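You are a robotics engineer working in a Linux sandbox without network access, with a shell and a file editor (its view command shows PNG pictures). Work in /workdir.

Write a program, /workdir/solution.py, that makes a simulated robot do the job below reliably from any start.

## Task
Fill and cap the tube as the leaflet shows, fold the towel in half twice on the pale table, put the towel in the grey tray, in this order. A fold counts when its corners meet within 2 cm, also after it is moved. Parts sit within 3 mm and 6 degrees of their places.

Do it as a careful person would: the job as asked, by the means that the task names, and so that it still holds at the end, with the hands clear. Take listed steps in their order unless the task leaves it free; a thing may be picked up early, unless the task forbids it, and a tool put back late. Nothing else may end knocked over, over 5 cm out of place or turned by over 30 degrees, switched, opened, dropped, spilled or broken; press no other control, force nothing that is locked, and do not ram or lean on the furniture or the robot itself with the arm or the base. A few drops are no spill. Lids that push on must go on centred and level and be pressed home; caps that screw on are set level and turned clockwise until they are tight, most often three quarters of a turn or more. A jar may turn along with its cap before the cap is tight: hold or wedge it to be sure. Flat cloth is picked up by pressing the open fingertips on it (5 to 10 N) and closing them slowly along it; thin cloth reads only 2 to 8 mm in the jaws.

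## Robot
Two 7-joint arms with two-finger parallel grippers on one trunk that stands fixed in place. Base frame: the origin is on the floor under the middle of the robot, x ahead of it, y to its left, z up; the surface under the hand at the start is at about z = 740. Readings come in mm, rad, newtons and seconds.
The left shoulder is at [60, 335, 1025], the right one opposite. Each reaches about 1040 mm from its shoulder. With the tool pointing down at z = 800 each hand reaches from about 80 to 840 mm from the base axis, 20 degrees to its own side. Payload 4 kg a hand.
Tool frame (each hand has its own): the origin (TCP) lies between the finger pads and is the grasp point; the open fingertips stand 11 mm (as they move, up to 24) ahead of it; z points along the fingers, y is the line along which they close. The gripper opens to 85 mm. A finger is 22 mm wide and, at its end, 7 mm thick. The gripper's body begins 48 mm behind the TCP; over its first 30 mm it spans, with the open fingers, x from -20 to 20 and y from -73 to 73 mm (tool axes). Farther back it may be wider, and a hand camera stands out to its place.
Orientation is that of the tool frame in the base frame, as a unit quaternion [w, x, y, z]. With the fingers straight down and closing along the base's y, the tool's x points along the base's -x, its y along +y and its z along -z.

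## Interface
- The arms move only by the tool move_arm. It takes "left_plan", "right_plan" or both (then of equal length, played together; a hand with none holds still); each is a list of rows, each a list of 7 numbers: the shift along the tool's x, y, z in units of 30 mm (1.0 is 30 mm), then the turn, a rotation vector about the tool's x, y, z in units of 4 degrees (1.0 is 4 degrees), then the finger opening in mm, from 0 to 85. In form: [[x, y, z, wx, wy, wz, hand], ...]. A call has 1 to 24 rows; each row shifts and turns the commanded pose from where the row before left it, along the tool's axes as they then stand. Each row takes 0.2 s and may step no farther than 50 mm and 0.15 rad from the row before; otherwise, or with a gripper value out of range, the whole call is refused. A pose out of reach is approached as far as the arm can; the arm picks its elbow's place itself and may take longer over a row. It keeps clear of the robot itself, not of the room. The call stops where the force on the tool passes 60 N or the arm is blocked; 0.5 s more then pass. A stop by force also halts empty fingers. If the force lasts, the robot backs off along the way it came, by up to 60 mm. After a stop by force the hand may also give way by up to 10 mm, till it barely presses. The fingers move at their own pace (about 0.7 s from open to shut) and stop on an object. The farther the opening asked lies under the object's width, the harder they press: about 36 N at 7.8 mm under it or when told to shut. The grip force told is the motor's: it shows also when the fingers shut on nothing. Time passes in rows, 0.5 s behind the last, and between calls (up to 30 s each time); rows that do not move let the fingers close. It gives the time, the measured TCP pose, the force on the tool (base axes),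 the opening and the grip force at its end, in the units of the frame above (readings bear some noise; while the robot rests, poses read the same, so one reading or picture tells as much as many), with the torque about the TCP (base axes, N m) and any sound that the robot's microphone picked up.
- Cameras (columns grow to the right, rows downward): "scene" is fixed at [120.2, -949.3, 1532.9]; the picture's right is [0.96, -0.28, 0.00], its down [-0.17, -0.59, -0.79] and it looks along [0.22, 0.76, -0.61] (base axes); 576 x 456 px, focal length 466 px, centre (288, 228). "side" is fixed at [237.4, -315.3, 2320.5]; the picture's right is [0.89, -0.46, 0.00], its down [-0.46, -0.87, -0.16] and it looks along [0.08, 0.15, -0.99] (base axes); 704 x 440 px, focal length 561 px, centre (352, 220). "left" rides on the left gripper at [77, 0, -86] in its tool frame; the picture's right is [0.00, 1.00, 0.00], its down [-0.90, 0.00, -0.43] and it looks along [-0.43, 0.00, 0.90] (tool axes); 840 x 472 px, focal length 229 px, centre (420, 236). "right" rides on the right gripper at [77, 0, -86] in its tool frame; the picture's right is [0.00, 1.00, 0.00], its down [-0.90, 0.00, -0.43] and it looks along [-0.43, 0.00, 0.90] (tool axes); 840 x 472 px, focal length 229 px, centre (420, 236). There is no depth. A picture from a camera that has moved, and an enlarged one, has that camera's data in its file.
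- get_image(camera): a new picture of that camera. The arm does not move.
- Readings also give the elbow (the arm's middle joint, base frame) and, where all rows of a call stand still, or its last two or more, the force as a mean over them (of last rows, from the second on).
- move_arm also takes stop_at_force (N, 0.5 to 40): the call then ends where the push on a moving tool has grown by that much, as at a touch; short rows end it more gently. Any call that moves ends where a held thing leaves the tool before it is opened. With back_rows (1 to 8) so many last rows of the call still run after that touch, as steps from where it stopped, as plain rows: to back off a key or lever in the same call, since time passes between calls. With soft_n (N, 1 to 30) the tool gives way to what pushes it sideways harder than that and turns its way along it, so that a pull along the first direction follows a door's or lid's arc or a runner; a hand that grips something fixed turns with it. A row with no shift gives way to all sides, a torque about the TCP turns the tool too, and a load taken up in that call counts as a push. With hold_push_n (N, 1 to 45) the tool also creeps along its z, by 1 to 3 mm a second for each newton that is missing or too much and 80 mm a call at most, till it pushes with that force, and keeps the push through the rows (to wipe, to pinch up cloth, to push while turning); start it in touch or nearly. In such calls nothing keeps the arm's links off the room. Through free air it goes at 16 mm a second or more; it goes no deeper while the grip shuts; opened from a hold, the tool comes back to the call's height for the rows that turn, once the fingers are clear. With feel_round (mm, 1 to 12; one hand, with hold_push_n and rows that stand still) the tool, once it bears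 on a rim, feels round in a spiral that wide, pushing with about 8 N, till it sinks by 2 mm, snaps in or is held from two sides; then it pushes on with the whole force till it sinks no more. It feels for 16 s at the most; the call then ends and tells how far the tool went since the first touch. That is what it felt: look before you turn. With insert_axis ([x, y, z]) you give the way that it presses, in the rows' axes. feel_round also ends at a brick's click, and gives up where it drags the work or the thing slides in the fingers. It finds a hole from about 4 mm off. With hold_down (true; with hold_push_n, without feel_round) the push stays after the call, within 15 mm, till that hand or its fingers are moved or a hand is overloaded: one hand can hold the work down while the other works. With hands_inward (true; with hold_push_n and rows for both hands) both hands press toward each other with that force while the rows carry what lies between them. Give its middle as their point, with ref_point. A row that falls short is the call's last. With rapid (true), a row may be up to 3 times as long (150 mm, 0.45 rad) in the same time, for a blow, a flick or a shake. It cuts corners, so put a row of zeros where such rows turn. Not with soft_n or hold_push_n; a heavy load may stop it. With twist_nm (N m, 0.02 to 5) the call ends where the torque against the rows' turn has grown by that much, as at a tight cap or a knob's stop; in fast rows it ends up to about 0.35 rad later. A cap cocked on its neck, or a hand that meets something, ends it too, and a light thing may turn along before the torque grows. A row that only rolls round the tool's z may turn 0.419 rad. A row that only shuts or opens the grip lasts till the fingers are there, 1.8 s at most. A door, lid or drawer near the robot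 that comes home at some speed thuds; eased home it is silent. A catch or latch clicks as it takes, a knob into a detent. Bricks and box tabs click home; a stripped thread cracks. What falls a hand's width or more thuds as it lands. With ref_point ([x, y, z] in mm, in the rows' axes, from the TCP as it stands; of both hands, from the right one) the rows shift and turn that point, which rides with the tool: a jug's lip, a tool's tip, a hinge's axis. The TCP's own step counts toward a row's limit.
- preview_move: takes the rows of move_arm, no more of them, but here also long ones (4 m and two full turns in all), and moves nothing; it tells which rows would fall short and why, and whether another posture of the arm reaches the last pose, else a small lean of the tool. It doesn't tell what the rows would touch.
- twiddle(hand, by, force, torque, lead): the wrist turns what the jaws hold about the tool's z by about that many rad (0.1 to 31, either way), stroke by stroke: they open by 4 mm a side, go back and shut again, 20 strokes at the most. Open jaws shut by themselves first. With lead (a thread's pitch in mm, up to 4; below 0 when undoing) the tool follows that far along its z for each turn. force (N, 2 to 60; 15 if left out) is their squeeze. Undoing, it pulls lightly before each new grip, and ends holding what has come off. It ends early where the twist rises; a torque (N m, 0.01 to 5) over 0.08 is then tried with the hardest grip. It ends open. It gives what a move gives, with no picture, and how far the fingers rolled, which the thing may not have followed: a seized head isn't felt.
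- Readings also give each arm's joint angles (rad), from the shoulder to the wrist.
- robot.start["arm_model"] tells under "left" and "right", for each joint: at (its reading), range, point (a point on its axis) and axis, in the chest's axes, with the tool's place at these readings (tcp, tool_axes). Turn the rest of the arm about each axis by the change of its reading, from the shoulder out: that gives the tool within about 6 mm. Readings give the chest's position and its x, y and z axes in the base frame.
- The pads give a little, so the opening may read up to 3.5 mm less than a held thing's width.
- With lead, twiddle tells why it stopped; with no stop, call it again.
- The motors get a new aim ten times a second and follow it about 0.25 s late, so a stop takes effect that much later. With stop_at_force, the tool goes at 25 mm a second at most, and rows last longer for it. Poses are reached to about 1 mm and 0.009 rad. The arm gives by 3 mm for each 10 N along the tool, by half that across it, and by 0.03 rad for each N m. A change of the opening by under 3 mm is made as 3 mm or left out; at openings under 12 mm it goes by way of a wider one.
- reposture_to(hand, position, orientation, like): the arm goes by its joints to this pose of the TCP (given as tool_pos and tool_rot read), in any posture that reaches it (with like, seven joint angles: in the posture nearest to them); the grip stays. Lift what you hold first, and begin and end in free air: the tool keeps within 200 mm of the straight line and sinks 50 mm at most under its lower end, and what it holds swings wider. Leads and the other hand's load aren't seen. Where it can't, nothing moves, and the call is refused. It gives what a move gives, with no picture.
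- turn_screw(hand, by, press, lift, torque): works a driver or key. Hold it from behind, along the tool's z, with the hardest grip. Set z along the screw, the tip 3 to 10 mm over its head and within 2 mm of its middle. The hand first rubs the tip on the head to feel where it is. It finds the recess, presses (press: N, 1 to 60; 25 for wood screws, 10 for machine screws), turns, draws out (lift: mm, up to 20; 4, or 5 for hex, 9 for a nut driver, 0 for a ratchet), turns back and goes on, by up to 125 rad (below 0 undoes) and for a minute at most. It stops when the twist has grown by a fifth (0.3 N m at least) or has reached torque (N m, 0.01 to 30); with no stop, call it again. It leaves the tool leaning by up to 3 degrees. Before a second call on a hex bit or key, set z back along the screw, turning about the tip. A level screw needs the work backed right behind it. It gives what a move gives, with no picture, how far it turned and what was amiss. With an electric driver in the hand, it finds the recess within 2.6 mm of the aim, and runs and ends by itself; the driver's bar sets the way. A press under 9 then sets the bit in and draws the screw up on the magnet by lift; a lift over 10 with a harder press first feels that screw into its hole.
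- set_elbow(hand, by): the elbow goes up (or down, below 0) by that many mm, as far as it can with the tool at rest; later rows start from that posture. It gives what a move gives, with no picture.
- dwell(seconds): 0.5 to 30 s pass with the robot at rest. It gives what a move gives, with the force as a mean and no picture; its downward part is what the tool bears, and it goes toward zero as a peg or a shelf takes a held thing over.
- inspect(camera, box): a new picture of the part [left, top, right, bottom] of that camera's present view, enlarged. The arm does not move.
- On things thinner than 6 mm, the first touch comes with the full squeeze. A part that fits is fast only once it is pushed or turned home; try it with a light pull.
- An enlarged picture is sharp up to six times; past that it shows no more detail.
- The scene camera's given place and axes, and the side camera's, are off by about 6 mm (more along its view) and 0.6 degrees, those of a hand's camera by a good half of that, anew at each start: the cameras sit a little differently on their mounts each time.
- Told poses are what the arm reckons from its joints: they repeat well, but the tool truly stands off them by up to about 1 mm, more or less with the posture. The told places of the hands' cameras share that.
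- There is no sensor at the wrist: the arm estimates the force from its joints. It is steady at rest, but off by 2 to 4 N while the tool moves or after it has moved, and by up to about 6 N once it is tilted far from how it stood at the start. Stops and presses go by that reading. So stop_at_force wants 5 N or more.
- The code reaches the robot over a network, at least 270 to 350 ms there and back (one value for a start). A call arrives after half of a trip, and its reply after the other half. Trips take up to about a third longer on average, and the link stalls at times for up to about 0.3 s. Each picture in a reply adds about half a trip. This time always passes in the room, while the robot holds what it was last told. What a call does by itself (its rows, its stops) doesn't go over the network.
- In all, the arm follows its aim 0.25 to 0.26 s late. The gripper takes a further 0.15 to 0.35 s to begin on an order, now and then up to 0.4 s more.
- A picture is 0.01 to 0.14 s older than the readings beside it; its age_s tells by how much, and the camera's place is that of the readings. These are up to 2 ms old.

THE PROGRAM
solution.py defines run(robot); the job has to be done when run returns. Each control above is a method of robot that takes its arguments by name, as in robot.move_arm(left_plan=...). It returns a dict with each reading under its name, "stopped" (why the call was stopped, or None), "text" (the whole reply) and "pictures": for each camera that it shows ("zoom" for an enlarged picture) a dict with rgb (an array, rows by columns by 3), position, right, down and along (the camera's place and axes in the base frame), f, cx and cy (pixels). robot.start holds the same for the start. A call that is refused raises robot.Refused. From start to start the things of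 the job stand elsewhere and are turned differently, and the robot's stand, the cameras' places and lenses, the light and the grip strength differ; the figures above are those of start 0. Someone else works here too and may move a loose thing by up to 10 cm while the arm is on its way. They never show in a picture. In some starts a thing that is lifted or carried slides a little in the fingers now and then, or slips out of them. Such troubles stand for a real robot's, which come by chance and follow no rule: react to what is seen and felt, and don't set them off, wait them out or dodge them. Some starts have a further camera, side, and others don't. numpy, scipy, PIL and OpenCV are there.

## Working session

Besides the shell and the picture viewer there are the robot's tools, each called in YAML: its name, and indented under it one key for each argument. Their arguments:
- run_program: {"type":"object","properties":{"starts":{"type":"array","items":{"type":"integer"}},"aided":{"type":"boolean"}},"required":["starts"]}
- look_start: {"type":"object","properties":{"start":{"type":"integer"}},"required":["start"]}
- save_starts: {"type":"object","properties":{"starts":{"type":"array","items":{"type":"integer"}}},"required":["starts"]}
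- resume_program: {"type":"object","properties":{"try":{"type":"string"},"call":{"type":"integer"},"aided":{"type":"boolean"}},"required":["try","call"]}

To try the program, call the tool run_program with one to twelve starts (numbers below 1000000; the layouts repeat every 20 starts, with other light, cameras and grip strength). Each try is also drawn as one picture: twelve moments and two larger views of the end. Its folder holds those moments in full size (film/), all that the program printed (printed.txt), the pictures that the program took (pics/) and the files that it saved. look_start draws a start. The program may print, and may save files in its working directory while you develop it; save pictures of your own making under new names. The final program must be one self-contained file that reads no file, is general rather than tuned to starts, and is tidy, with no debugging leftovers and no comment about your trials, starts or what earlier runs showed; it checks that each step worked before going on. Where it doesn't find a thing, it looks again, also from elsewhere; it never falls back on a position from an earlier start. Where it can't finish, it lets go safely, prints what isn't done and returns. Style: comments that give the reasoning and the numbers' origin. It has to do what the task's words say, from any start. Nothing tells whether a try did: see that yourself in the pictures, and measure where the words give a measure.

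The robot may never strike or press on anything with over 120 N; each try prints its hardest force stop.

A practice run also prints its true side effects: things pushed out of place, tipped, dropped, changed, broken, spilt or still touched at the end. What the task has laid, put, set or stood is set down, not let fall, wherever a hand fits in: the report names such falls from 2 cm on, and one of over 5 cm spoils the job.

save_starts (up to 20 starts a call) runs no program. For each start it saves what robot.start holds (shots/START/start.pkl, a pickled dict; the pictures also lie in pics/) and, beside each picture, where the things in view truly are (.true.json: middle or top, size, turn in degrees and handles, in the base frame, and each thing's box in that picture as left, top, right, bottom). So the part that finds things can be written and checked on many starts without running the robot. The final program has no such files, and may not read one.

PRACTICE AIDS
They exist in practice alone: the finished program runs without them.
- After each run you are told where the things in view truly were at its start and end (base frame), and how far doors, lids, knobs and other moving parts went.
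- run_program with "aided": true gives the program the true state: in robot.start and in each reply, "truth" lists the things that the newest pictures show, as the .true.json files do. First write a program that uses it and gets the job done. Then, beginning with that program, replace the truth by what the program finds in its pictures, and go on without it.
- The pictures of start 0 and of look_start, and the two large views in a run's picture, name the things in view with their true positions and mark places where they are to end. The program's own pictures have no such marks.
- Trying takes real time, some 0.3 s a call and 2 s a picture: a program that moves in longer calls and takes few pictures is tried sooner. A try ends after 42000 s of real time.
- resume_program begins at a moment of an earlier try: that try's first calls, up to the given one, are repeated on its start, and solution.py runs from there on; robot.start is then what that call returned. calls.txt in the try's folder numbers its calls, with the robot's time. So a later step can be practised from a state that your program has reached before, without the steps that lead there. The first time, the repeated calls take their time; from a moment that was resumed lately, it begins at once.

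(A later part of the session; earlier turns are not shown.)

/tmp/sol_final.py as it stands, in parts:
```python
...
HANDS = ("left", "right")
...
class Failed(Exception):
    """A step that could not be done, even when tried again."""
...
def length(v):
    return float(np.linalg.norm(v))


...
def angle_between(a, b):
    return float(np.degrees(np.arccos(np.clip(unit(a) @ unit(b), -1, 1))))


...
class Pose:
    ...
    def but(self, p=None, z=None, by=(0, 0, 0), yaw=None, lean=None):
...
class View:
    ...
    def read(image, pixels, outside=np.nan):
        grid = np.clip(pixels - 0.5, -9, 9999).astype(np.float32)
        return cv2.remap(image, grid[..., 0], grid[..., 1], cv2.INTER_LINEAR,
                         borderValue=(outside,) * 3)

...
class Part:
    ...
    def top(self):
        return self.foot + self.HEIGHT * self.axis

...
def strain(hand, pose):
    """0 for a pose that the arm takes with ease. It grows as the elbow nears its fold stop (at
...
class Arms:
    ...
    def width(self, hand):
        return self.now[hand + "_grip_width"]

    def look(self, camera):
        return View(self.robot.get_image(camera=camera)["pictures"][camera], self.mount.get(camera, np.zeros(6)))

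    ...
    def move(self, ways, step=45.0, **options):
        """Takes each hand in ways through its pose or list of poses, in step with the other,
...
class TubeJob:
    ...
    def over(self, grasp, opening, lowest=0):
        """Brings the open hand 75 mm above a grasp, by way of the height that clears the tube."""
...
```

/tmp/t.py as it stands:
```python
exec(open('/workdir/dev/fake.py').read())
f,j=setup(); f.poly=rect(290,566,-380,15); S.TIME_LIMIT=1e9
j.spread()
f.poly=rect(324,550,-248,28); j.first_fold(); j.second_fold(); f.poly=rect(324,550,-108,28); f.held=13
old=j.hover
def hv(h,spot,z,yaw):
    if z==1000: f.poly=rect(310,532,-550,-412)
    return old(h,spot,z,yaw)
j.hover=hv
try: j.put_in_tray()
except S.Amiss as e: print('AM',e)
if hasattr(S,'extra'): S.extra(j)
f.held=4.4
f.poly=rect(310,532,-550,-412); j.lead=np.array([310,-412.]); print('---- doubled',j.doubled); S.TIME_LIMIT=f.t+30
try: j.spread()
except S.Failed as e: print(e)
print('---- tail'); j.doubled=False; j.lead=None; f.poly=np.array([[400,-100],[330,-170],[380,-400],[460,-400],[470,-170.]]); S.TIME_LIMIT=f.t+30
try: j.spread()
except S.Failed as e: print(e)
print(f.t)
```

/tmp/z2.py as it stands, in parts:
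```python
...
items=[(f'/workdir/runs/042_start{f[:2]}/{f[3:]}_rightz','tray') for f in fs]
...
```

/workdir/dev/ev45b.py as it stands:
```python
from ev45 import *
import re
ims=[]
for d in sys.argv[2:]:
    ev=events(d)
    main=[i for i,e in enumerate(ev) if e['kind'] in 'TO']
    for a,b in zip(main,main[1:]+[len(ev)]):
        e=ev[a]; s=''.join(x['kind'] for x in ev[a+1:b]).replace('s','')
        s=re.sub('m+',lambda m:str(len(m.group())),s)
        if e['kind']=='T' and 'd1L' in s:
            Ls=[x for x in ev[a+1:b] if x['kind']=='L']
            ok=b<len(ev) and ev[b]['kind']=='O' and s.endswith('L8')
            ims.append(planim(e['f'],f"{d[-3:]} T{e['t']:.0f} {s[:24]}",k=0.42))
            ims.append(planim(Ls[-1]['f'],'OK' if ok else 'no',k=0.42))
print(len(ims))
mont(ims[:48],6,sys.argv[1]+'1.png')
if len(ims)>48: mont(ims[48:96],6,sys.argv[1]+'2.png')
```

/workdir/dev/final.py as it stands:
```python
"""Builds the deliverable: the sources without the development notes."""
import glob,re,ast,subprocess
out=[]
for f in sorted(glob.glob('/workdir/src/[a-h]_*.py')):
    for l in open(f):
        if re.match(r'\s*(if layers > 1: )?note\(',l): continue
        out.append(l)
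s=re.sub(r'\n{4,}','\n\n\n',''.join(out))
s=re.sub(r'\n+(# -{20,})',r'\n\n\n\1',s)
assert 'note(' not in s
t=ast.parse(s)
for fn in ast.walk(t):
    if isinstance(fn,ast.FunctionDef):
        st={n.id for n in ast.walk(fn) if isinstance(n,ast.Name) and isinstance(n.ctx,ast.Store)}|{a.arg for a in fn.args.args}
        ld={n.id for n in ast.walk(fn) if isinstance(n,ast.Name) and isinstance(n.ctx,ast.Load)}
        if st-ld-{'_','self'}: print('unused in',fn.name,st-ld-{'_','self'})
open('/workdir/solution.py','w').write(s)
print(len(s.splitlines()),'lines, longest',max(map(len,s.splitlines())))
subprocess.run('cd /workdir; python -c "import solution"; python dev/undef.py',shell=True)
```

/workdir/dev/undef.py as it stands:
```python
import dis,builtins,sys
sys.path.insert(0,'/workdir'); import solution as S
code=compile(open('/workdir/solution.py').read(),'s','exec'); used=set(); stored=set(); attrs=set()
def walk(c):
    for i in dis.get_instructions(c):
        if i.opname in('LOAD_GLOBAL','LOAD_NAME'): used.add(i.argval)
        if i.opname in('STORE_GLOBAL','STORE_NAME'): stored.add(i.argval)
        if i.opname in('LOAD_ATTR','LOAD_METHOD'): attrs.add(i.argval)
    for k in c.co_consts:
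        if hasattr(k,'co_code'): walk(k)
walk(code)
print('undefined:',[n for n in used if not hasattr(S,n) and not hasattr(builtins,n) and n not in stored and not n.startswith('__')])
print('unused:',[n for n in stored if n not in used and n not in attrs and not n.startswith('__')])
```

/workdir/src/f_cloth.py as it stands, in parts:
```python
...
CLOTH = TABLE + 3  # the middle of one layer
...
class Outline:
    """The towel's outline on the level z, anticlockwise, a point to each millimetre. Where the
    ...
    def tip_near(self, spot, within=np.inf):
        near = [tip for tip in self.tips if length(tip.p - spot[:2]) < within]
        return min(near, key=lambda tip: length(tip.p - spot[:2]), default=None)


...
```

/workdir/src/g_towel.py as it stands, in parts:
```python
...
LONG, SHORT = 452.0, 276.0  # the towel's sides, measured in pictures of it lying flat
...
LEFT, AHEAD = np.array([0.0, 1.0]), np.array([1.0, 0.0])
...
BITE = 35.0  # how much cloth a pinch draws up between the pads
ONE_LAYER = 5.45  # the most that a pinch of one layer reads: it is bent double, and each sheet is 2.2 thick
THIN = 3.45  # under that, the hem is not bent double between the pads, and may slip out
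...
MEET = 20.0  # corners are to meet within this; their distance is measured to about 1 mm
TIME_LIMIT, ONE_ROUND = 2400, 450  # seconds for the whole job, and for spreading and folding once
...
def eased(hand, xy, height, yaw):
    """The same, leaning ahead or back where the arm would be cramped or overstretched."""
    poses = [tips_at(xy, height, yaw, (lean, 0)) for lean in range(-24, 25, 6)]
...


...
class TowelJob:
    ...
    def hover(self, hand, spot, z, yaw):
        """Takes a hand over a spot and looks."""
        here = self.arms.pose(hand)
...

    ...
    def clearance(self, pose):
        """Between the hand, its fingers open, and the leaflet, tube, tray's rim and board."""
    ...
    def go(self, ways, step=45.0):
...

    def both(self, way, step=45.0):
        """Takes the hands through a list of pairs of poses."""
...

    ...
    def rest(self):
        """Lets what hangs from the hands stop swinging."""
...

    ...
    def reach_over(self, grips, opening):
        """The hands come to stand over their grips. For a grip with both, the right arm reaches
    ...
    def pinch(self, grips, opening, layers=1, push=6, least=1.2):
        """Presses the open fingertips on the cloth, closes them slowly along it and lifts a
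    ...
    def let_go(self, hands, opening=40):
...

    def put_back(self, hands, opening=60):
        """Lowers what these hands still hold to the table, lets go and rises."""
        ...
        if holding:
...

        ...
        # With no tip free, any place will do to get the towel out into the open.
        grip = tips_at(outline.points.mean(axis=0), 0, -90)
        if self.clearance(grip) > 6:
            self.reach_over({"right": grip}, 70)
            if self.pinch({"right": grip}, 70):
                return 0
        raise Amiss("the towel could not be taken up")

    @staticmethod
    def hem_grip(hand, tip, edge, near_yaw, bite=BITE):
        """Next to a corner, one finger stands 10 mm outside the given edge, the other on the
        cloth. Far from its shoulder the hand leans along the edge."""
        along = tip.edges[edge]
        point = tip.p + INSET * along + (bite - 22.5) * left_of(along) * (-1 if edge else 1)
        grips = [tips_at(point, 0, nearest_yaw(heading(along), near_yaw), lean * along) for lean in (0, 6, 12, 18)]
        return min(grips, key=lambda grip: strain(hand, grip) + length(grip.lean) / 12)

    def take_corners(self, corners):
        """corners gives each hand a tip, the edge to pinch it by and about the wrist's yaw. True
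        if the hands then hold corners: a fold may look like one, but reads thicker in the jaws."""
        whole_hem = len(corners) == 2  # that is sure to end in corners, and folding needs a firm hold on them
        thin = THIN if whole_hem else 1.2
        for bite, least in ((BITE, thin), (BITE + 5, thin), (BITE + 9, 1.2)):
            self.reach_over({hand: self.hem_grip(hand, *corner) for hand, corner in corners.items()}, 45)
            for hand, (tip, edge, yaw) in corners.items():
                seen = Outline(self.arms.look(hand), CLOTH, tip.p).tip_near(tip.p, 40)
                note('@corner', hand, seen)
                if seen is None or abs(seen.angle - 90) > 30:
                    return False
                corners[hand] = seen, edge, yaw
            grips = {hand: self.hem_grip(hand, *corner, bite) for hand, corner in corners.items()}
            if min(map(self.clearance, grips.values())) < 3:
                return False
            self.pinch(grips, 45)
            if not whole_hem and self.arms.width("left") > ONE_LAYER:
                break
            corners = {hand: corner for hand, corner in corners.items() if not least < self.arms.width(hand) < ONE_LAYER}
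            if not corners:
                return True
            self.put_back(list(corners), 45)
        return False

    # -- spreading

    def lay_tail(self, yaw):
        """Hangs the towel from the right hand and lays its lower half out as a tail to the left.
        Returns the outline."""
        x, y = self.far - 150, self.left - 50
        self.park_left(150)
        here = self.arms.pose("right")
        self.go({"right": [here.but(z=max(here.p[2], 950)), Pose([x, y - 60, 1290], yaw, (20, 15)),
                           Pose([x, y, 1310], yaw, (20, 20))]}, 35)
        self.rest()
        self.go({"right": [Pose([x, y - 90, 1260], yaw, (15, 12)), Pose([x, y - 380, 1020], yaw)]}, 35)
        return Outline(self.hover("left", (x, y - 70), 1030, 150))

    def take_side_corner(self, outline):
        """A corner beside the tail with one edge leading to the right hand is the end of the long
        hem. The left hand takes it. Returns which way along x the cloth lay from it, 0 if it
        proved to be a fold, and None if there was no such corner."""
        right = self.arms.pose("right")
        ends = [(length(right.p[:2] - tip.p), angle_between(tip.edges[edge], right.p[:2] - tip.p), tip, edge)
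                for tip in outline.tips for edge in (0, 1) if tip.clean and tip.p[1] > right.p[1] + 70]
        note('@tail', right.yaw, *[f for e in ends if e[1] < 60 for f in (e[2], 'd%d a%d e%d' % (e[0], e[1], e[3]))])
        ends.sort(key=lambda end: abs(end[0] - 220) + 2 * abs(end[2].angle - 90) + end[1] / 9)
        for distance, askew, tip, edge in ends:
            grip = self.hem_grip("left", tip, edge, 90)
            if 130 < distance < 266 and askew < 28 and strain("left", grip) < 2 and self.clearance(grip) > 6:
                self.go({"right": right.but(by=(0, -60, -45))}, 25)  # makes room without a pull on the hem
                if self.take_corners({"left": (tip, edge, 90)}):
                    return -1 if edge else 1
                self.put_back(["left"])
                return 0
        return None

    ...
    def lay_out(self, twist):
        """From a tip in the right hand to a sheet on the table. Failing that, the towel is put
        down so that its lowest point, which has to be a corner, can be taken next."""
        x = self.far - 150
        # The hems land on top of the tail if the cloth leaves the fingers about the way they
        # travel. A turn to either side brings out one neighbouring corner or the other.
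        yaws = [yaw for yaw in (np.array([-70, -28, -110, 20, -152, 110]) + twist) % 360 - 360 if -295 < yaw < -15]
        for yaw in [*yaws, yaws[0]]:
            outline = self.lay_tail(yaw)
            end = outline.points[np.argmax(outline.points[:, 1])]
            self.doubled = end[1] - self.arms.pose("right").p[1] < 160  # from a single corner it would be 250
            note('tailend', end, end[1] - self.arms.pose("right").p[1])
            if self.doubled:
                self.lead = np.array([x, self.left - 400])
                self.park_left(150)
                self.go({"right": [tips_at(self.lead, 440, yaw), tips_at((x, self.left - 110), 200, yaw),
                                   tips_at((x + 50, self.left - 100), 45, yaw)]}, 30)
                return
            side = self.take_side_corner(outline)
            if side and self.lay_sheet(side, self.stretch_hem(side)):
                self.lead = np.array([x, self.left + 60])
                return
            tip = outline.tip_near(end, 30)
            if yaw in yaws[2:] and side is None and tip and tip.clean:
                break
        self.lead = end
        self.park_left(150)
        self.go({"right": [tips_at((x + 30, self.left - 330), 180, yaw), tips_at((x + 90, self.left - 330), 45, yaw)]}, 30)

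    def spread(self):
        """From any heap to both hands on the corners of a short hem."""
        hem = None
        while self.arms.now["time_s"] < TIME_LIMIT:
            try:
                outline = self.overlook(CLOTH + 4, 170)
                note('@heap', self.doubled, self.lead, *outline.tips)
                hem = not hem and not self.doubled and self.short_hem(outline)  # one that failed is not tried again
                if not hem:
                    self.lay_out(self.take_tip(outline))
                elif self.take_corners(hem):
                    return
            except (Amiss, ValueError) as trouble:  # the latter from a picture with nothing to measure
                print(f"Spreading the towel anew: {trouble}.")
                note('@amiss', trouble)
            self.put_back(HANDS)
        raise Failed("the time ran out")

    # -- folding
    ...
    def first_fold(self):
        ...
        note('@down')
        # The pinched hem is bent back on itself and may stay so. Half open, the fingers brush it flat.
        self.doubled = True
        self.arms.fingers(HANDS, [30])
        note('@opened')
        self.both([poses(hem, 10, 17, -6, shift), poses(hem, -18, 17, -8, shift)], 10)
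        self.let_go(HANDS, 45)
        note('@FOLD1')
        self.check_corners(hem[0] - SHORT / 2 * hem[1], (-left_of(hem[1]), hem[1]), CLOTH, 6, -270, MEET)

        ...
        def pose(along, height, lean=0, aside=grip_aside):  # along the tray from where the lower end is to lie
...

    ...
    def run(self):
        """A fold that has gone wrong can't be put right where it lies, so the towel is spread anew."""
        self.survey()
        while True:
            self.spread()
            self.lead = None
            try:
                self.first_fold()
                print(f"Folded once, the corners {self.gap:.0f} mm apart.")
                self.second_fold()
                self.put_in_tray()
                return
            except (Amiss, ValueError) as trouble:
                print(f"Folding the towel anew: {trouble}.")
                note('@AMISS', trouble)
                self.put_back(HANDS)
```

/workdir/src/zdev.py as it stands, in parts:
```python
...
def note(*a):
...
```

```bash
cd /workdir; python dev/ev45b.py /tmp/s runs/045_start3{00,06,09,12,13,15,16,18}; cat /tmp/h3.txt | head -70
```

```text
82
038_start63
  O44 h10 w2.8: | N L102/3 D288/9 | D L124/3 D247/9 diag@20 s449 | N L162/3 D309/7
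  O173 h21 w3.6: | F L216/3 D199/3 diag@52 | X L229/8 D221/3 diag@59 s419 | S L221/3 D215/3 long@21 s386
  O372
038_start64
  O48 h32 w3.2: | S L203/3 D229/4 long@17 s414
  O135 h48 w11.2: | N L33/235 D32/221
  O384 h87 w4.3: | X L189/8 D181/3 long@114 s390 | D L138/3 D182/5 diag@20 s448 | D L179/5 D267/8 diag@13 s448 | N L79/4 D232/10 | N L152/7 D272/11 | F L116/3 D173/3 diag@24 | N L139/20 D260/11
  O750
038_start66
  O48 h25 w3.2: | N L185/3 D244/8 | S L239/8 D185/6 long@18 s412
  O158 h51 w7.0: | N L30/226 D66/52
  O407 h172 w9.3: | N L57/83 D38/7
  O462 h31 w3.8: | N L253/13 D264/3 | N L238/14 D274/3 | D L110/3 D256/6 diag@20 s451 | S L254/14 D233/3 diag@5 s413
  O636 h30 w4.8: | N L165/3 D266/3 | N L221/16 D232/3
038_start69
  O49 h22 w4.4: | S L166/5 D232/5 long@24 s414
  O143 h46 w11.3: | N L35/236 D26/222
  O365 h92 w3.9: | N L147/3 D156/3
  O429 h69 w3.9: | X L207/10 D208/3 long@100 s383 | N L188/14 D236/3 | X L211/3 D184/3 diag@81 s396 | S L172/13 D299/3 long@21 s368
  O686
038_start71
  O52 h30 w2.7: | D L122/3 D268/7 diag@21 s450 | N L252/3 D253/6 | N L194/3 D297/6 | D L251/3 D187/6 long@103 s447 | N L155/3 D253/3 | D L257/29 D288/5 long@103 s448
  O311 h43 w6.2: | N L165/6 D152/4
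  O357 h53 w3.9: | D L198/10 D215/4 diag@19 s448 | D L198/16 D256/7 diag@20 s451 | D L207/39 D274/5 diag@20 s449 | D L168/3 D276/5 long@90 s447 | X L221/36 D185/3 diag@44 s405
  O694 h8 w6.2: | X L198/3 D195/9 diag@115 s406
038_start73
  O50 h20 w2.9: | D L141/3 D261/7 diag@19 s450 | N L160/3 D191/8 | N L126/3 D285/8
  O180 h30 w4.0: | D L159/3 D212/3 diag@58 s449 | X L209/9 D223/3 diag@60 s426 | S L249/3 D240/3 long@23 s393
  O398 h47 w4.3: | X L236/25 D183/3 diag@79 s404 | N L225/7 D225/3 | X L164/3 D203/11 long@22 s335 | S L192/4 D225/4 long@18 s383
  O732
038_start74
  O69 h28 w6.3: | S L201/3 D203/3 long@21 s375
  O154 h45 w8.1: | N L30/232 D86/51
  O381 h179 w4.8: | N L96/31 D144/3
  O440 h23 w7.2: | N L22/196 D64/23
  O495 h16 w6.0: | N L42/276 D21/28
  O543 h204 w2.4: | N L78/10 D43/3
  O602 h73 w7.5: | N L86/7 D119/3
  O659 h51 w3.9: | S L224/3 D155/3 long@18 s384
  O743
038_start76
  O47 h17 w4.0: | D L245/9 D262/5 long@114 s449 | F L185/9 D261/6 long@25 | S L244/9 D245/6 long@21 s416
  O214 h47 w7.6: | N L37/238 D52/45
  O428 h169 w6.8: | N L17/92 D76/7
  O483 h49 w4.8: | N L209/21 D176/4 | S L239/3 D128/2 long@20 s359
  O580 h25 w12.4: | N L35/246 D66/119
  O692 h214 w6.4: | N L84/22 D128/3
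  O740
038_start79
  O46 h20 w4.4: | N L134/3 D234/12 | D L171/3 D181/6 diag@73 s449 | F L137/3 D292/10 diag@101 | F L253/3 D134/4 diag@72 | S L262/3 D166/3 long@20 s415
  O265 h42 w11.6: | N L30/232 D18/230
  O481 h123 w7.1: | N L85/187 D51/134
  O539 h55 w7.7: | N L51/241 D67/45
  O593 h126 w7.7: | N L81/169 D82/10
  O646 h37 w8.0: | N L30/231 D62/25
  O698 h125 w8.0: | N L74/122 D83/7
  O754
038_start80
  O45 h15 w2.8: | X L229/3 D189/3 diag@16 s373 | D L165/4 D208/3 diag@60 s450 | S L202/3 D197/9 long@13 s364
  O262 h52 w4.4: | F L223/3 D201/3 diag@6 | S L242/5 D215/4 long@21 s395
  O561
038_start82
  O52 h11 w2.3: | F L213/29 D223/5 diag@103 | D L203/18 D215/26 diag@86 s448 | N L244/10 D220/3 | S L218/3 D266/4 long@22 s377
  O261 h46 w8.4: | N L31/224 D27/215
  O486 h111 w8.4: | N L112/213 D97/178
  O542 h118 w8.7: | N L53/142 D69/7
  O590 h81 w6.4: | N L76/206 D39/39
  O648 h153 w3.2: | N L104/5 D135/5
  O712 h51 w6.7: | N L116/3 D273/4 | N L118/3 D273/5
```

View /tmp/s1.png

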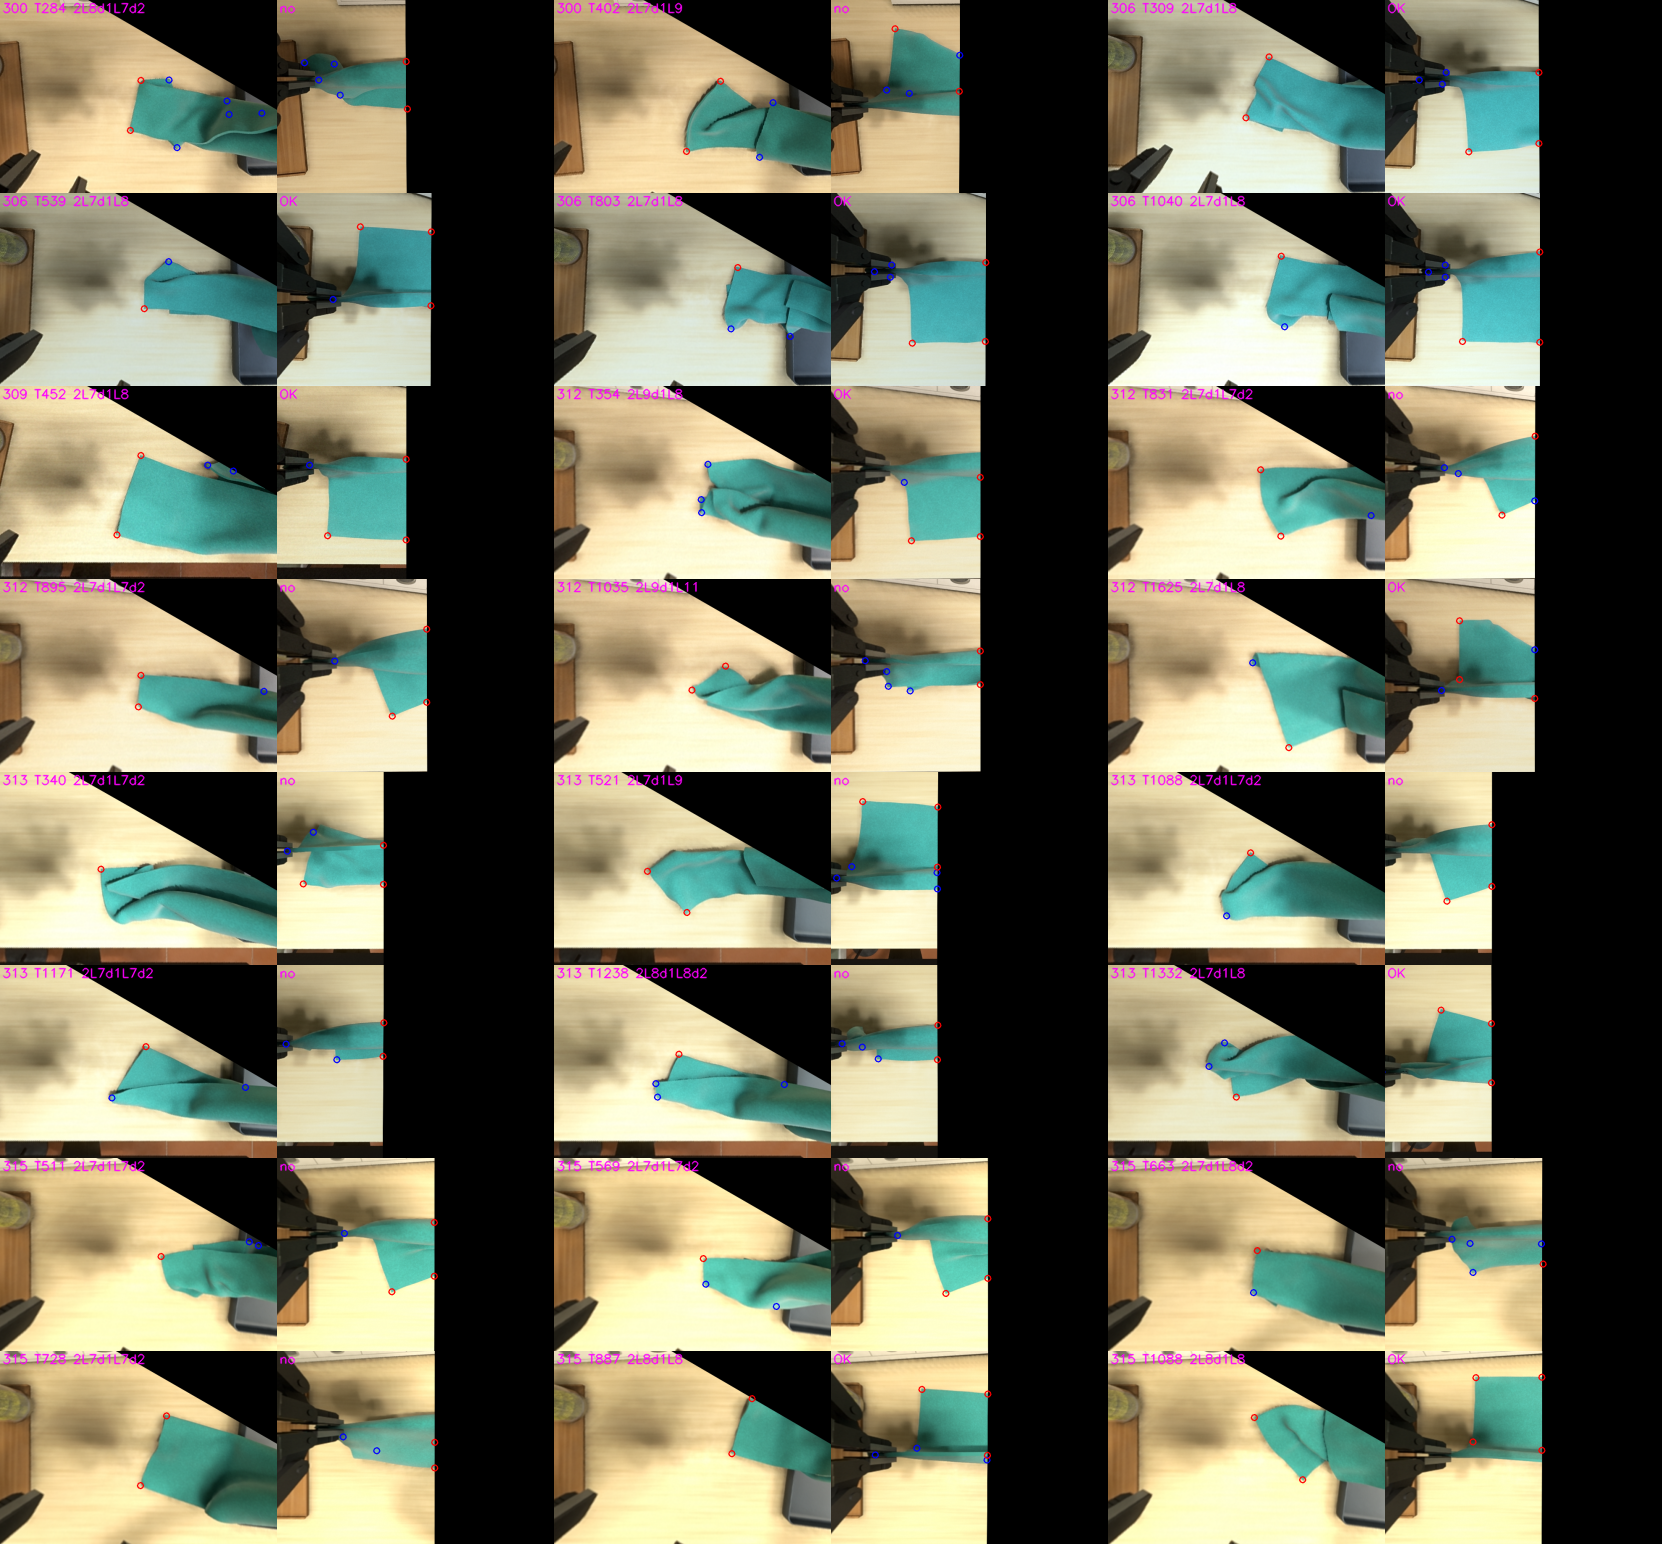

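View /tmp/s2.png

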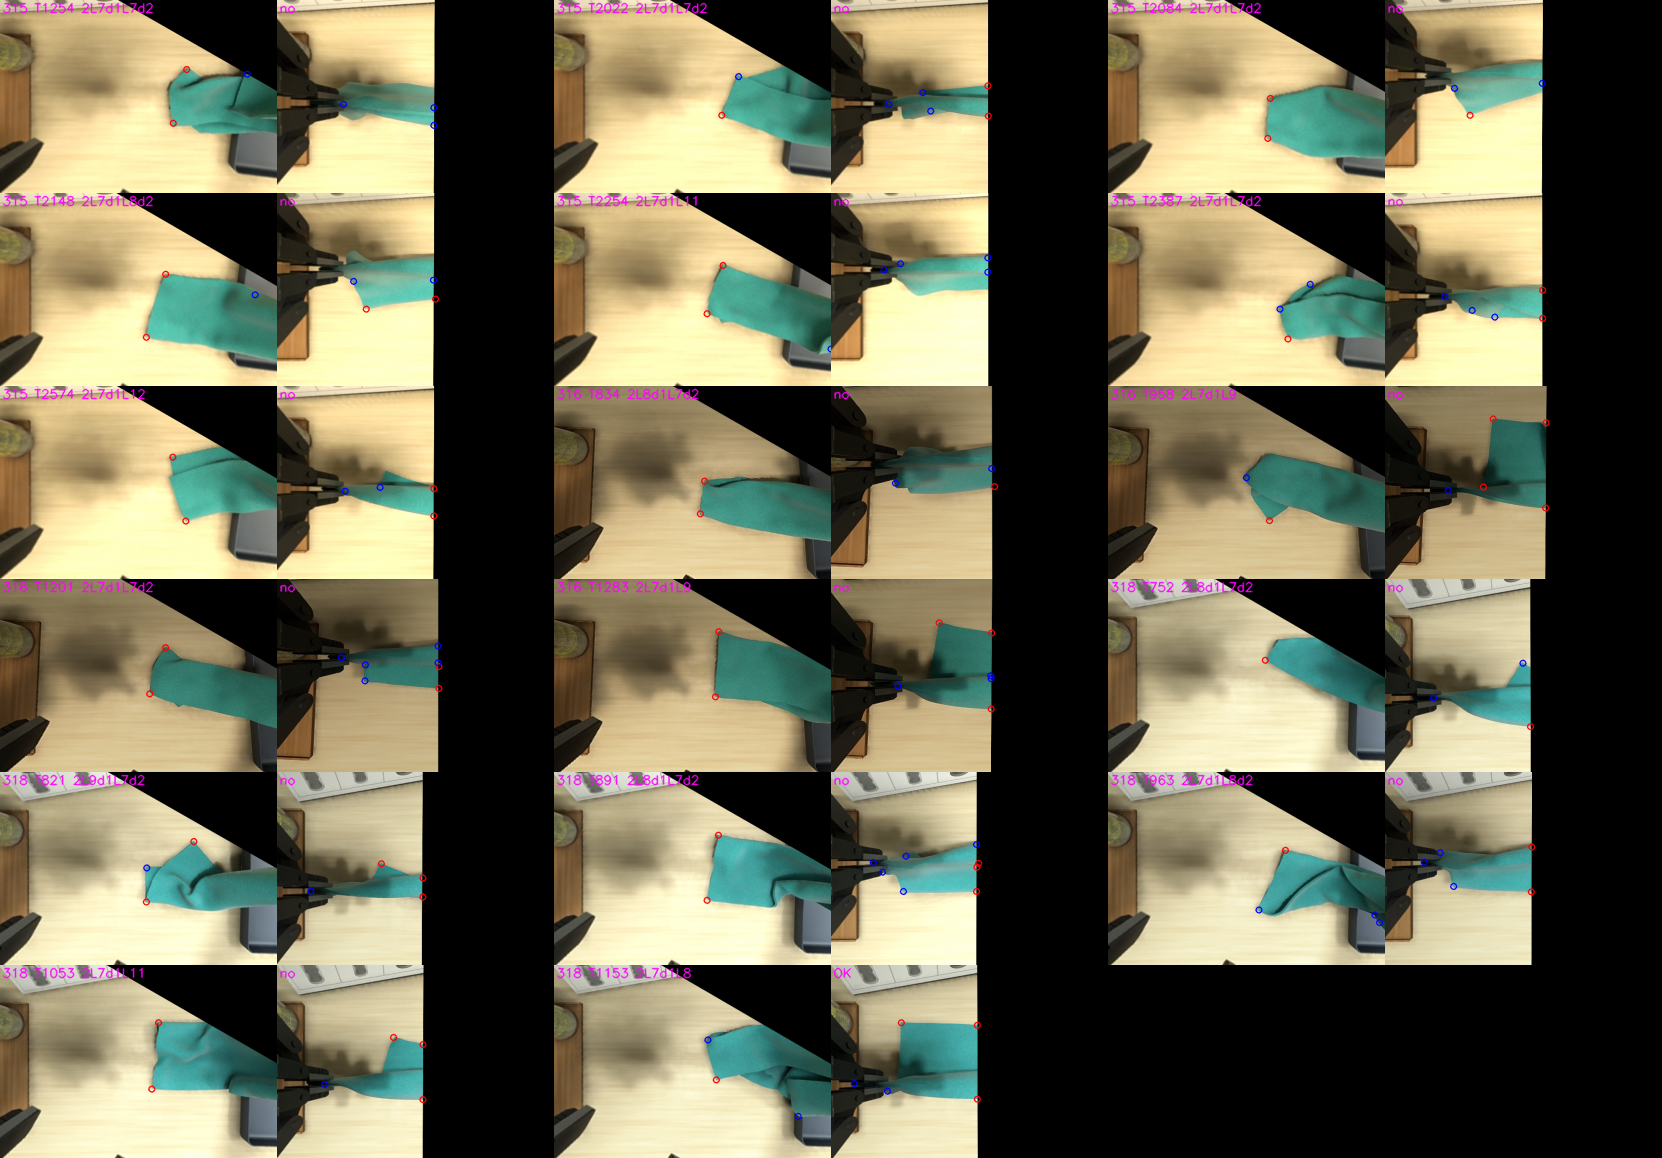

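```bash
cd /workdir; cp src/g_towel.py dev/g_towel_v045b.py; python - <<'E'
p='src/g_towel.py'; s=open(p).read()
old=s[s.index("    def take_corners(self, corners):"):s.index("    # -- spreading")]
new='''    def take_corners(self, corners):
        """corners gives each hand a tip, the edge to pinch it by and about the wrist's yaw. True
        if the hands then hold them. For folding, both need a firm hold on a single layer."""
        thin, thick = (THIN, ONE_LAYER) if len(corners) == 2 else (1.2, 13)
        for bite, least in ((BITE, thin), (BITE + 5, thin), (BITE + 9, 1.2)):
            self.reach_over({hand: self.hem_grip(hand, *corner) for hand, corner in corners.items()}, 45)
            for hand, (tip, edge, yaw) in corners.items():
                seen = Outline(self.arms.look(hand), CLOTH, tip.p).tip_near(tip.p, 40)
                note('@corner', hand, seen)
                if seen is None or abs(seen.angle - 90) > 30:
                    return False
                corners[hand] = seen, edge, yaw
            grips = {hand: self.hem_grip(hand, *corner, bite) for hand, corner in corners.items()}
            if min(map(self.clearance, grips.values())) < 3:
                return False
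            self.pinch(grips, 45)
            corners = {hand: corner for hand, corner in corners.items() if not least < self.arms.width(hand) < thick}
            if not corners:
                return True
            self.put_back(list(corners), 45)
        return False

'''
s=s.replace(old,new)
old=s[s.index("    def take_side_corner(self, outline):"):s.index("    @staticmethod\n    def short_hem")]
new='''    def hem_end(self, tips, least, likeliest, most, most_askew):
        """A corner at such a distance from the right hand, with an edge that leads there, is likely
        to be the other end of the long hem. Returns it as take_corners needs it, or None."""
        right = self.arms.pose("right").p[:2]
        ends = [(length(right - tip.p), angle_between(tip.edges[edge], right - tip.p), tip, edge)
                for tip in tips for edge in (0, 1) if tip.clean and tip.p[1] > right[1] + 70]
        note('@tail' if most < 300 else '@flap', self.arms.pose("right").yaw, *[f for e in ends if e[1] < 60 for f in (e[2], 'd%d a%d e%d' % (e[0], e[1], e[3]))])
        ends.sort(key=lambda end: abs(end[0] - likeliest) + 2 * abs(end[2].angle - 90) + end[1] / 9)
        for distance, askew, tip, edge in ends:
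            grip = self.hem_grip("left", tip, edge, 90)
            if least < distance < most and askew < most_askew and strain("left", grip) < 2 and self.clearance(grip) > 6:
                return tip, edge, 90
        return None

    def stretch(self, side):
        """Lifts the cloth between the hands and draws it out. Returns their distance."""
        left, right = (self.arms.pose(hand) for hand in HANDS)
        x, y = self.far - 150, self.left - 40
        # First the rest of the towel is lifted off the hem, and its wing turned toward the left.
        yaw = np.clip(right.yaw - 90 * side, -290, -10)
        aside = np.clip(x + 50 * side, left.p[0] - 130, left.p[0] + 100), left.p[1] - 210
        self.both([(left.but(by=(-15, 25, 70)), eased("right", aside, 360, (right.yaw + yaw) / 2)),
                   (eased("left", (x, y), 340, 90), eased("right", (x, y - 330), 340, yaw))], 35)
        note('@lifted', *HANDS)
        self.arms.move({"right": eased("right", (x, y - 490), 340, yaw)}, 10, stop_at_force=6)
        note('@taut', self.span(), self.arms.now['right_force'])
        return self.span()

    def lay_sheet(self, side, span):
        """Lays out what hangs between the hands, so that it trails on the side of x where it lay
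        when the left hand took it; the other way that corner would roll over. Returns where the
        corner under the left hand is to land."""
        free, yaw = SHORT - BITE + 5, self.arms.pose("right").yaw
        landing = np.array([self.limit - SHORT / 2 - 5 + side * SHORT / 2, self.left - 48])

        def poses(along, height):  # the right hand is over the tray
            spot = landing - side * along * AHEAD
            return eased("left", spot, height, 90), eased("right", spot - span * LEFT, max(height, 65), yaw)

        self.both([poses(80, 340), poses(-25, free + 25)], 30)
        self.rest()
        note('@hanging')
        self.both([poses(0, free), poses(60, free - 18), poses(free - 75, 110)], 25)
        self.both([poses(free - 15, 45), poses(free + 10, 24)], 20)
        return landing

    def open_out(self, corner, any_layers):
        """The left hand takes a corner, and both hands lay the towel out. True if they have then let
        go: it lies flat if they held the long hem, and else a true corner has come out at its side.
        A fold may look like a corner, but reads thicker in the jaws."""
        for _ in range(3):
            self.mind_time()
            if not self.take_corners({"left": corner}) or self.arms.width("left") > ONE_LAYER and not any_layers:
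                break
            side = -1 if corner[1] else 1
            span = self.stretch(side)
            landing = self.lay_sheet(side, span - 15)
            if span < 435:  # the long hem is taut at 390 to 420
                self.let_go(HANDS, 50)
                self.lead = landing
                note('@SHEET', side, landing)
                return True
            # The hands held the diagonal. Of its two flaps, the one with the long hem has landed on top.
            self.let_go(["left"], 50)
            tips = Outline(self.hover("left", (self.far - 150, self.left - 150), 1000, 120)).tips
            flaps = [tip for tip in tips if side * (tip.p[0] - self.arms.pose("right").p[0]) > 70]
            corner = self.hem_end(flaps, 360, 420, 525, 38)
            if not corner:
                break
        self.put_back(["left"])
        return False

'''
s=s.replace(old,new)
old=s[s.index("        for yaw in [*yaws, yaws[0]]:"):s.index("            end = outline.points[np.argmax")]
new='''        for tries, yaw in enumerate([*yaws, yaws[0]]):
            self.mind_time()
            outline = self.lay_tail(yaw)
'''
s=s.replace(old,new)
old=s[s.index("            side = self.take_side_corner(outline)"):s.index("        self.lead = end\n")]
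new='''            corner, tip = self.hem_end(outline.tips, 130, 220, 266, 28), outline.tip_near(end, 30)
            if corner:
                self.go({"right": self.arms.pose("right").but(by=(0, -60, -45))}, 25)  # makes room without a pull
                if self.open_out(corner, any_layers=tries > 1):
                    return
            elif tries > 1 and tip and tip.clean:
                break
'''
s=s.replace(old,new)
s=s.replace('''        while self.arms.now["time_s"] < TIME_LIMIT:
            try:
                outline = self.overlook''','''        while True:
            self.mind_time()
            try:
                outline = self.overlook''')
s=s.replace('''            self.put_back(HANDS)
        raise Failed("the time ran out")
''','''            self.put_back(HANDS)
''')
s=s.replace('''    # -- spreading
''','''    # -- spreading

    def mind_time(self):
        if self.arms.now["time_s"] > TIME_LIMIT:
            raise Failed("the time ran out")
''')
s=s.replace("CLOTH, 6, -270, MEET)","CLOTH, 6, -270, MEET + 1)  # reads high")
open(p,'w').write(s)
E
sed -n '/def lay_out/,/# -- folding/p' src/g_towel.py; cat dev/x44.py; cat dev/fake.py; cat dev/lg.sh
```

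```text
    def lay_out(self, twist):
        """From a tip in the right hand to a sheet on the table. Failing that, the towel is put
        down so that its lowest point, which has to be a corner, can be taken next."""
        x = self.far - 150
        # The hems land on top of the tail if the cloth leaves the fingers about the way they
        # travel. A turn to either side brings out one neighbouring corner or the other.
        yaws = [yaw for yaw in (np.array([-70, -28, -110, 20, -152, 110]) + twist) % 360 - 360 if -295 < yaw < -15]
        for tries, yaw in enumerate([*yaws, yaws[0]]):
            self.mind_time()
            outline = self.lay_tail(yaw)
            end = outline.points[np.argmax(outline.points[:, 1])]
            self.doubled = end[1] - self.arms.pose("right").p[1] < 160  # from a single corner it would be 250
            note('tailend', end, end[1] - self.arms.pose("right").p[1])
            if self.doubled:
                self.lead = np.array([x, self.left - 400])
                self.park_left(150)
                self.go({"right": [tips_at(self.lead, 440, yaw), tips_at((x, self.left - 110), 200, yaw),
                                   tips_at((x + 50, self.left - 100), 45, yaw)]}, 30)
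                return
            corner, tip = self.hem_end(outline.tips, 130, 220, 266, 28), outline.tip_near(end, 30)
            if corner:
                self.go({"right": self.arms.pose("right").but(by=(0, -60, -45))}, 25)  # makes room without a pull
                if self.open_out(corner, any_layers=tries > 1):
                    return
            elif tries > 1 and tip and tip.clean:
                break
        self.lead = end
        self.park_left(150)
        self.go({"right": [tips_at((x + 30, self.left - 330), 180, yaw), tips_at((x + 90, self.left - 330), 45, yaw)]}, 30)

    def spread(self):
        """From any heap to both hands on the corners of a short hem."""
        hem = None
        while True:
            self.mind_time()
            try:
                outline = self.overlook(CLOTH + 4, 170)
                note('@heap', self.doubled, self.lead, *outline.tips)
                hem = not hem and not self.doubled and self.short_hem(outline)  # one that failed is not tried again
                if not hem:
                    self.lay_out(self.take_tip(outline))
                elif self.take_corners(hem):
                    return
            except (Amiss, ValueError) as trouble:  # the latter from a picture with nothing to measure
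                print(f"Spreading the towel anew: {trouble}.")
                note('@amiss', trouble)
            self.put_back(HANDS)

    # -- folding
def job(robot):
    LIMIT[0]=470
    arms=Arms(robot)
    arms.go("right", Pose([400, -400, 1080], -10))
    tj=TubeJob(arms); tj.survey(); tj.stand_tube()
    j=TowelJob(arms,tj.board,tj.tube)
    j.run()
    note('@DONE',j.gap)
"""a kinematic stand-in for the robot with a painted towel: catches Python errors and strained poses"""
import sys,os,numpy as np,cv2
sys.path.insert(0,'/workdir'); import solution as S
from scipy.spatial.transform import Rotation as R
class Fake:
    class Refused(Exception): pass
    def __init__(s):
        s.P={'left':np.array([400,260,1070.]),'right':np.array([420,-300,1100.])}
        s.R={'left':S.Pose([0,0,0],90).axes,'right':S.Pose([0,0,0],-90).axes}; s.w={'left':85,'right':85}; s.t=0; s.poly=None; s.held=4.4
        s.tray=np.array([420,-480]); s.start=s.reply()
    def reply(s,**k):
        r=dict(time_s=s.t,stopped=None,text='',pictures={},truth=[dict(name='towel',own_corners=[[*p,743] for p in (s.poly if s.poly is not None else np.zeros((4,2)))[:4]])])
        for h in s.P:
            x,y,z,w=R.from_matrix(s.R[h]).as_quat()
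            r.update({h+'_tool_pos':list(s.P[h]),h+'_tool_rot':[w,x,y,z],h+'_grip_width':max(s.w[h],s.held),h+'_gripper_force':30,h+'_force':[0,0,0],h+'_joint angles':[0.1]*7,h+'_elbow':S.SHOULDER[h]+[0,0,400]})
        r.update(k); return r
    def move_arm(s,**k):
        for h in s.P:
            rows=k.get(h+'_plan',[]); assert len(rows)<=24; worst=0
            for r in rows:
                assert np.linalg.norm(r[:3])*30<=50 and np.linalg.norm(r[3:6])*4<=8.6*(3 if k.get('rapid') else 1) and 0<=r[6]<=85 or k.get('rapid'),r
                s.P[h]=s.P[h]+s.R[h]@np.array(r[:3])*30; s.R[h]=s.R[h]@R.from_rotvec(np.radians(4*np.array(r[3:6]))).as_matrix(); s.w[h]=r[6]
                worst=max(worst,S.strain(h,S.Pose.of(s.P[h],s.R[h],0)))
            if worst>2.5: print('STRAIN',h,round(worst,1),s.P[h].round())
        s.t+=1+0.2*len(k.get('left_plan') or k['right_plan']); return s.reply()
    def dwell(s,seconds): s.t+=seconds; return s.reply()
    def pic(s,h):
        Rm=s.R[h]; p=dict(position=s.P[h]+Rm@[77,0,-86],right=Rm@[0,1,0],down=Rm@S.unit([-.9,0,-.43]),along=Rm@S.unit([-.43,0,.9]),f=229,cx=420,cy=236,rgb=np.zeros((472,840,3),np.uint8))
        v=S.View(p); q=v.on_level(np.stack(np.meshgrid(np.arange(840)+.5,np.arange(472)+.5),-1),746)[...,:2]
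        im=np.zeros((472,840,3),np.uint8)+np.uint8([220,195,150]); im[(abs(q-s.tray)<[160,105]).all(-1)]=(90,90,95)
        m=np.zeros((2000,2000),np.uint8); cv2.fillPoly(m,[np.int32(np.array(s.poly)+1000)],1); i=np.clip(np.int32(q+1000),0,1999)
        im[m[i[...,1],i[...,0]]>0]=(70,170,155); p['rgb']=im; return p
    def get_image(s,camera): return dict(pictures={camera:s.pic(camera)},text='')
    def inspect(s,camera,box): return dict(pictures={'zoom':s.pic(camera)},text='')
def rect(x0,x1,y0,y1): return np.array([[x1,y1],[x0,y1],[x0,y0],[x1,y0]],float)
def setup(left=40):
    os.makedirs('/tmp/fk',exist_ok=True); os.chdir('/tmp/fk')
    f=Fake(); r=f
    if hasattr(S,'Rec'): r=S.REC=S.Rec(f); S.REC.f=sys.stdout; S.LIMIT[0]=1e9
    a=S.Arms(r); a.yaw={'left':90,'right':-90}
    class T: foot=np.array([520,left+130,748.])
    j=S.TowelJob(a,S.Box(rect(260,570,left+15,left+205)),T); j.tray=S.Box(rect(260,580,-585,-375)); j.far=555; j.limit=585; j.leaflet=np.array([680.,-110]),np.array([1.,0])
    return f,j
#!/bin/bash
# usage: lg.sh run from-regex starts...
r=$1; p=$2; shift 2
for s in "$@"; do echo "== $s"; sed -n "/$p/,\$p" runs/${r}_start$s/log.txt | grep -vE "^#[0-9]+ t[0-9]+ (tube|count|dz|search|room)|^  File|^    [a-z~^]|^     |^Trace|force on the tool changed" | cut -c1-${W:-200}; done
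```

```bash
cd /workdir; python dev/final.py; sed -n '/# -- spreading/,/def short_hem/p' src/g_towel.py; python /tmp/t.py 2>&1 | tail -20
```

```text
undefined: []
unused: ['clear', 'green']
unused in rings {'arc'}
1986 lines, longest 125
    # -- spreading

    def mind_time(self):
        if self.arms.now["time_s"] > TIME_LIMIT:
            raise Failed("the time ran out")

    def lay_tail(self, yaw):
        """Hangs the towel from the right hand and lays its lower half out as a tail to the left.
        Returns the outline."""
        x, y = self.far - 150, self.left - 50
        self.park_left(150)
        here = self.arms.pose("right")
        self.go({"right": [here.but(z=max(here.p[2], 950)), Pose([x, y - 60, 1290], yaw, (20, 15)),
                           Pose([x, y, 1310], yaw, (20, 20))]}, 35)
        self.rest()
        self.go({"right": [Pose([x, y - 90, 1260], yaw, (15, 12)), Pose([x, y - 380, 1020], yaw)]}, 35)
        return Outline(self.hover("left", (x, y - 70), 1030, 150))

    def hem_end(self, tips, least, likeliest, most, most_askew):
        """A corner at such a distance from the right hand, with an edge that leads there, is likely
        to be the other end of the long hem. Returns it as take_corners needs it, or None."""
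        right = self.arms.pose("right").p[:2]
        ends = [(length(right - tip.p), angle_between(tip.edges[edge], right - tip.p), tip, edge)
                for tip in tips for edge in (0, 1) if tip.clean and tip.p[1] > right[1] + 70]
        note('@tail' if most < 300 else '@flap', self.arms.pose("right").yaw, *[f for e in ends if e[1] < 60 for f in (e[2], 'd%d a%d e%d' % (e[0], e[1], e[3]))])
        ends.sort(key=lambda end: abs(end[0] - likeliest) + 2 * abs(end[2].angle - 90) + end[1] / 9)
        for distance, askew, tip, edge in ends:
            grip = self.hem_grip("left", tip, edge, 90)
            if least < distance < most and askew < most_askew and strain("left", grip) < 2 and self.clearance(grip) > 6:
                return tip, edge, 90
        return None

    def stretch(self, side):
        """Lifts the cloth between the hands and draws it out. Returns their distance."""
        left, right = (self.arms.pose(hand) for hand in HANDS)
        x, y = self.far - 150, self.left - 40
        # First the rest of the towel is lifted off the hem, and its wing turned toward the left.
        yaw = np.clip(right.yaw - 90 * side, -290, -10)
        aside = np.clip(x + 50 * side, left.p[0] - 130, left.p[0] + 100), left.p[1] - 210
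        self.both([(left.but(by=(-15, 25, 70)), eased("right", aside, 360, (right.yaw + yaw) / 2)),
                   (eased("left", (x, y), 340, 90), eased("right", (x, y - 330), 340, yaw))], 35)
        note('@lifted', *HANDS)
        self.arms.move({"right": eased("right", (x, y - 490), 340, yaw)}, 10, stop_at_force=6)
        note('@taut', self.span(), self.arms.now['right_force'])
        return self.span()

    def lay_sheet(self, side, span):
        """Lays out what hangs between the hands, so that it trails on the side of x where it lay
        when the left hand took it; the other way that corner would roll over. Returns where the
        corner under the left hand is to land."""
        free, yaw = SHORT - BITE + 5, self.arms.pose("right").yaw
        landing = np.array([self.limit - SHORT / 2 - 5 + side * SHORT / 2, self.left - 48])

        def poses(along, height):  # the right hand is over the tray
            spot = landing - side * along * AHEAD
            return eased("left", spot, height, 90), eased("right", spot - span * LEFT, max(height, 65), yaw)

        self.both([poses(80, 340), poses(-25, free + 25)], 30)
        self.rest()
        note('@hanging')
        self.both([poses(0, free), poses(60, free - 18), poses(free - 75, 110)], 25)
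        self.both([poses(free - 15, 45), poses(free + 10, 24)], 20)
        return landing

    def open_out(self, corner, any_layers):
        """The left hand takes a corner, and both hands lay the towel out. True if they have then let
        go: it lies flat if they held the long hem, and else a true corner has come out at its side.
        A fold may look like a corner, but reads thicker in the jaws."""
        for _ in range(3):
            self.mind_time()
            if not self.take_corners({"left": corner}) or self.arms.width("left") > ONE_LAYER and not any_layers:
                break
            side = -1 if corner[1] else 1
            span = self.stretch(side)
            landing = self.lay_sheet(side, span - 15)
            if span < 435:  # the long hem is taut at 390 to 420
                self.let_go(HANDS, 50)
                self.lead = landing
                note('@SHEET', side, landing)
                return True
            # The hands held the diagonal. Of its two flaps, the one with the long hem has landed on top.
            self.let_go(["left"], 50)
            tips = Outline(self.hover("left", (self.far - 150, self.left - 150), 1000, 120)).tips
            flaps = [tip for tip in tips if side * (tip.p[0] - self.arms.pose("right").p[0]) > 70]
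            corner = self.hem_end(flaps, 360, 420, 525, 38)
            if not corner:
                break
        self.put_back(["left"])
        return False

    @staticmethod
    def short_hem(outline):
Traceback (most recent call last):
  File "/tmp/t.py", line 4, in <module>
    f.poly=rect(324,550,-248,28); j.first_fold(); j.second_fold(); f.poly=rect(324,550,-108,28); f.held=13
                                                  ~~~~~~~~~~~~~^^
  File "/workdir/solution.py", line 1872, in second_fold
    corners = self.folded(self.overlook(CLOTH + 2, 30), HALVED)
                          ~~~~~~~~~~~~~^^^^^^^^^^^^^^^
  File "/workdir/solution.py", line 1435, in overlook
    self.park_left(next_yaw)
    ~~~~~~~~~~~~~~^^^^^^^^^^
  File "/workdir/solution.py", line 1483, in park_left
    self.arms.plumb_arm("left", yaw)
    ~~~~~~~~~~~~~~~~~~~^^^^^^^^^^^^^
  File "/workdir/solution.py", line 637, in plumb_arm
    self.now = self.robot.reposture_to(hand=hand, position=pose.p.tolist(), like=like.tolist(),
               ^^^^^^^^^^^^^^^^^^^^^^^
AttributeError: 'Fake' object has no attribute 'reposture_to'
```

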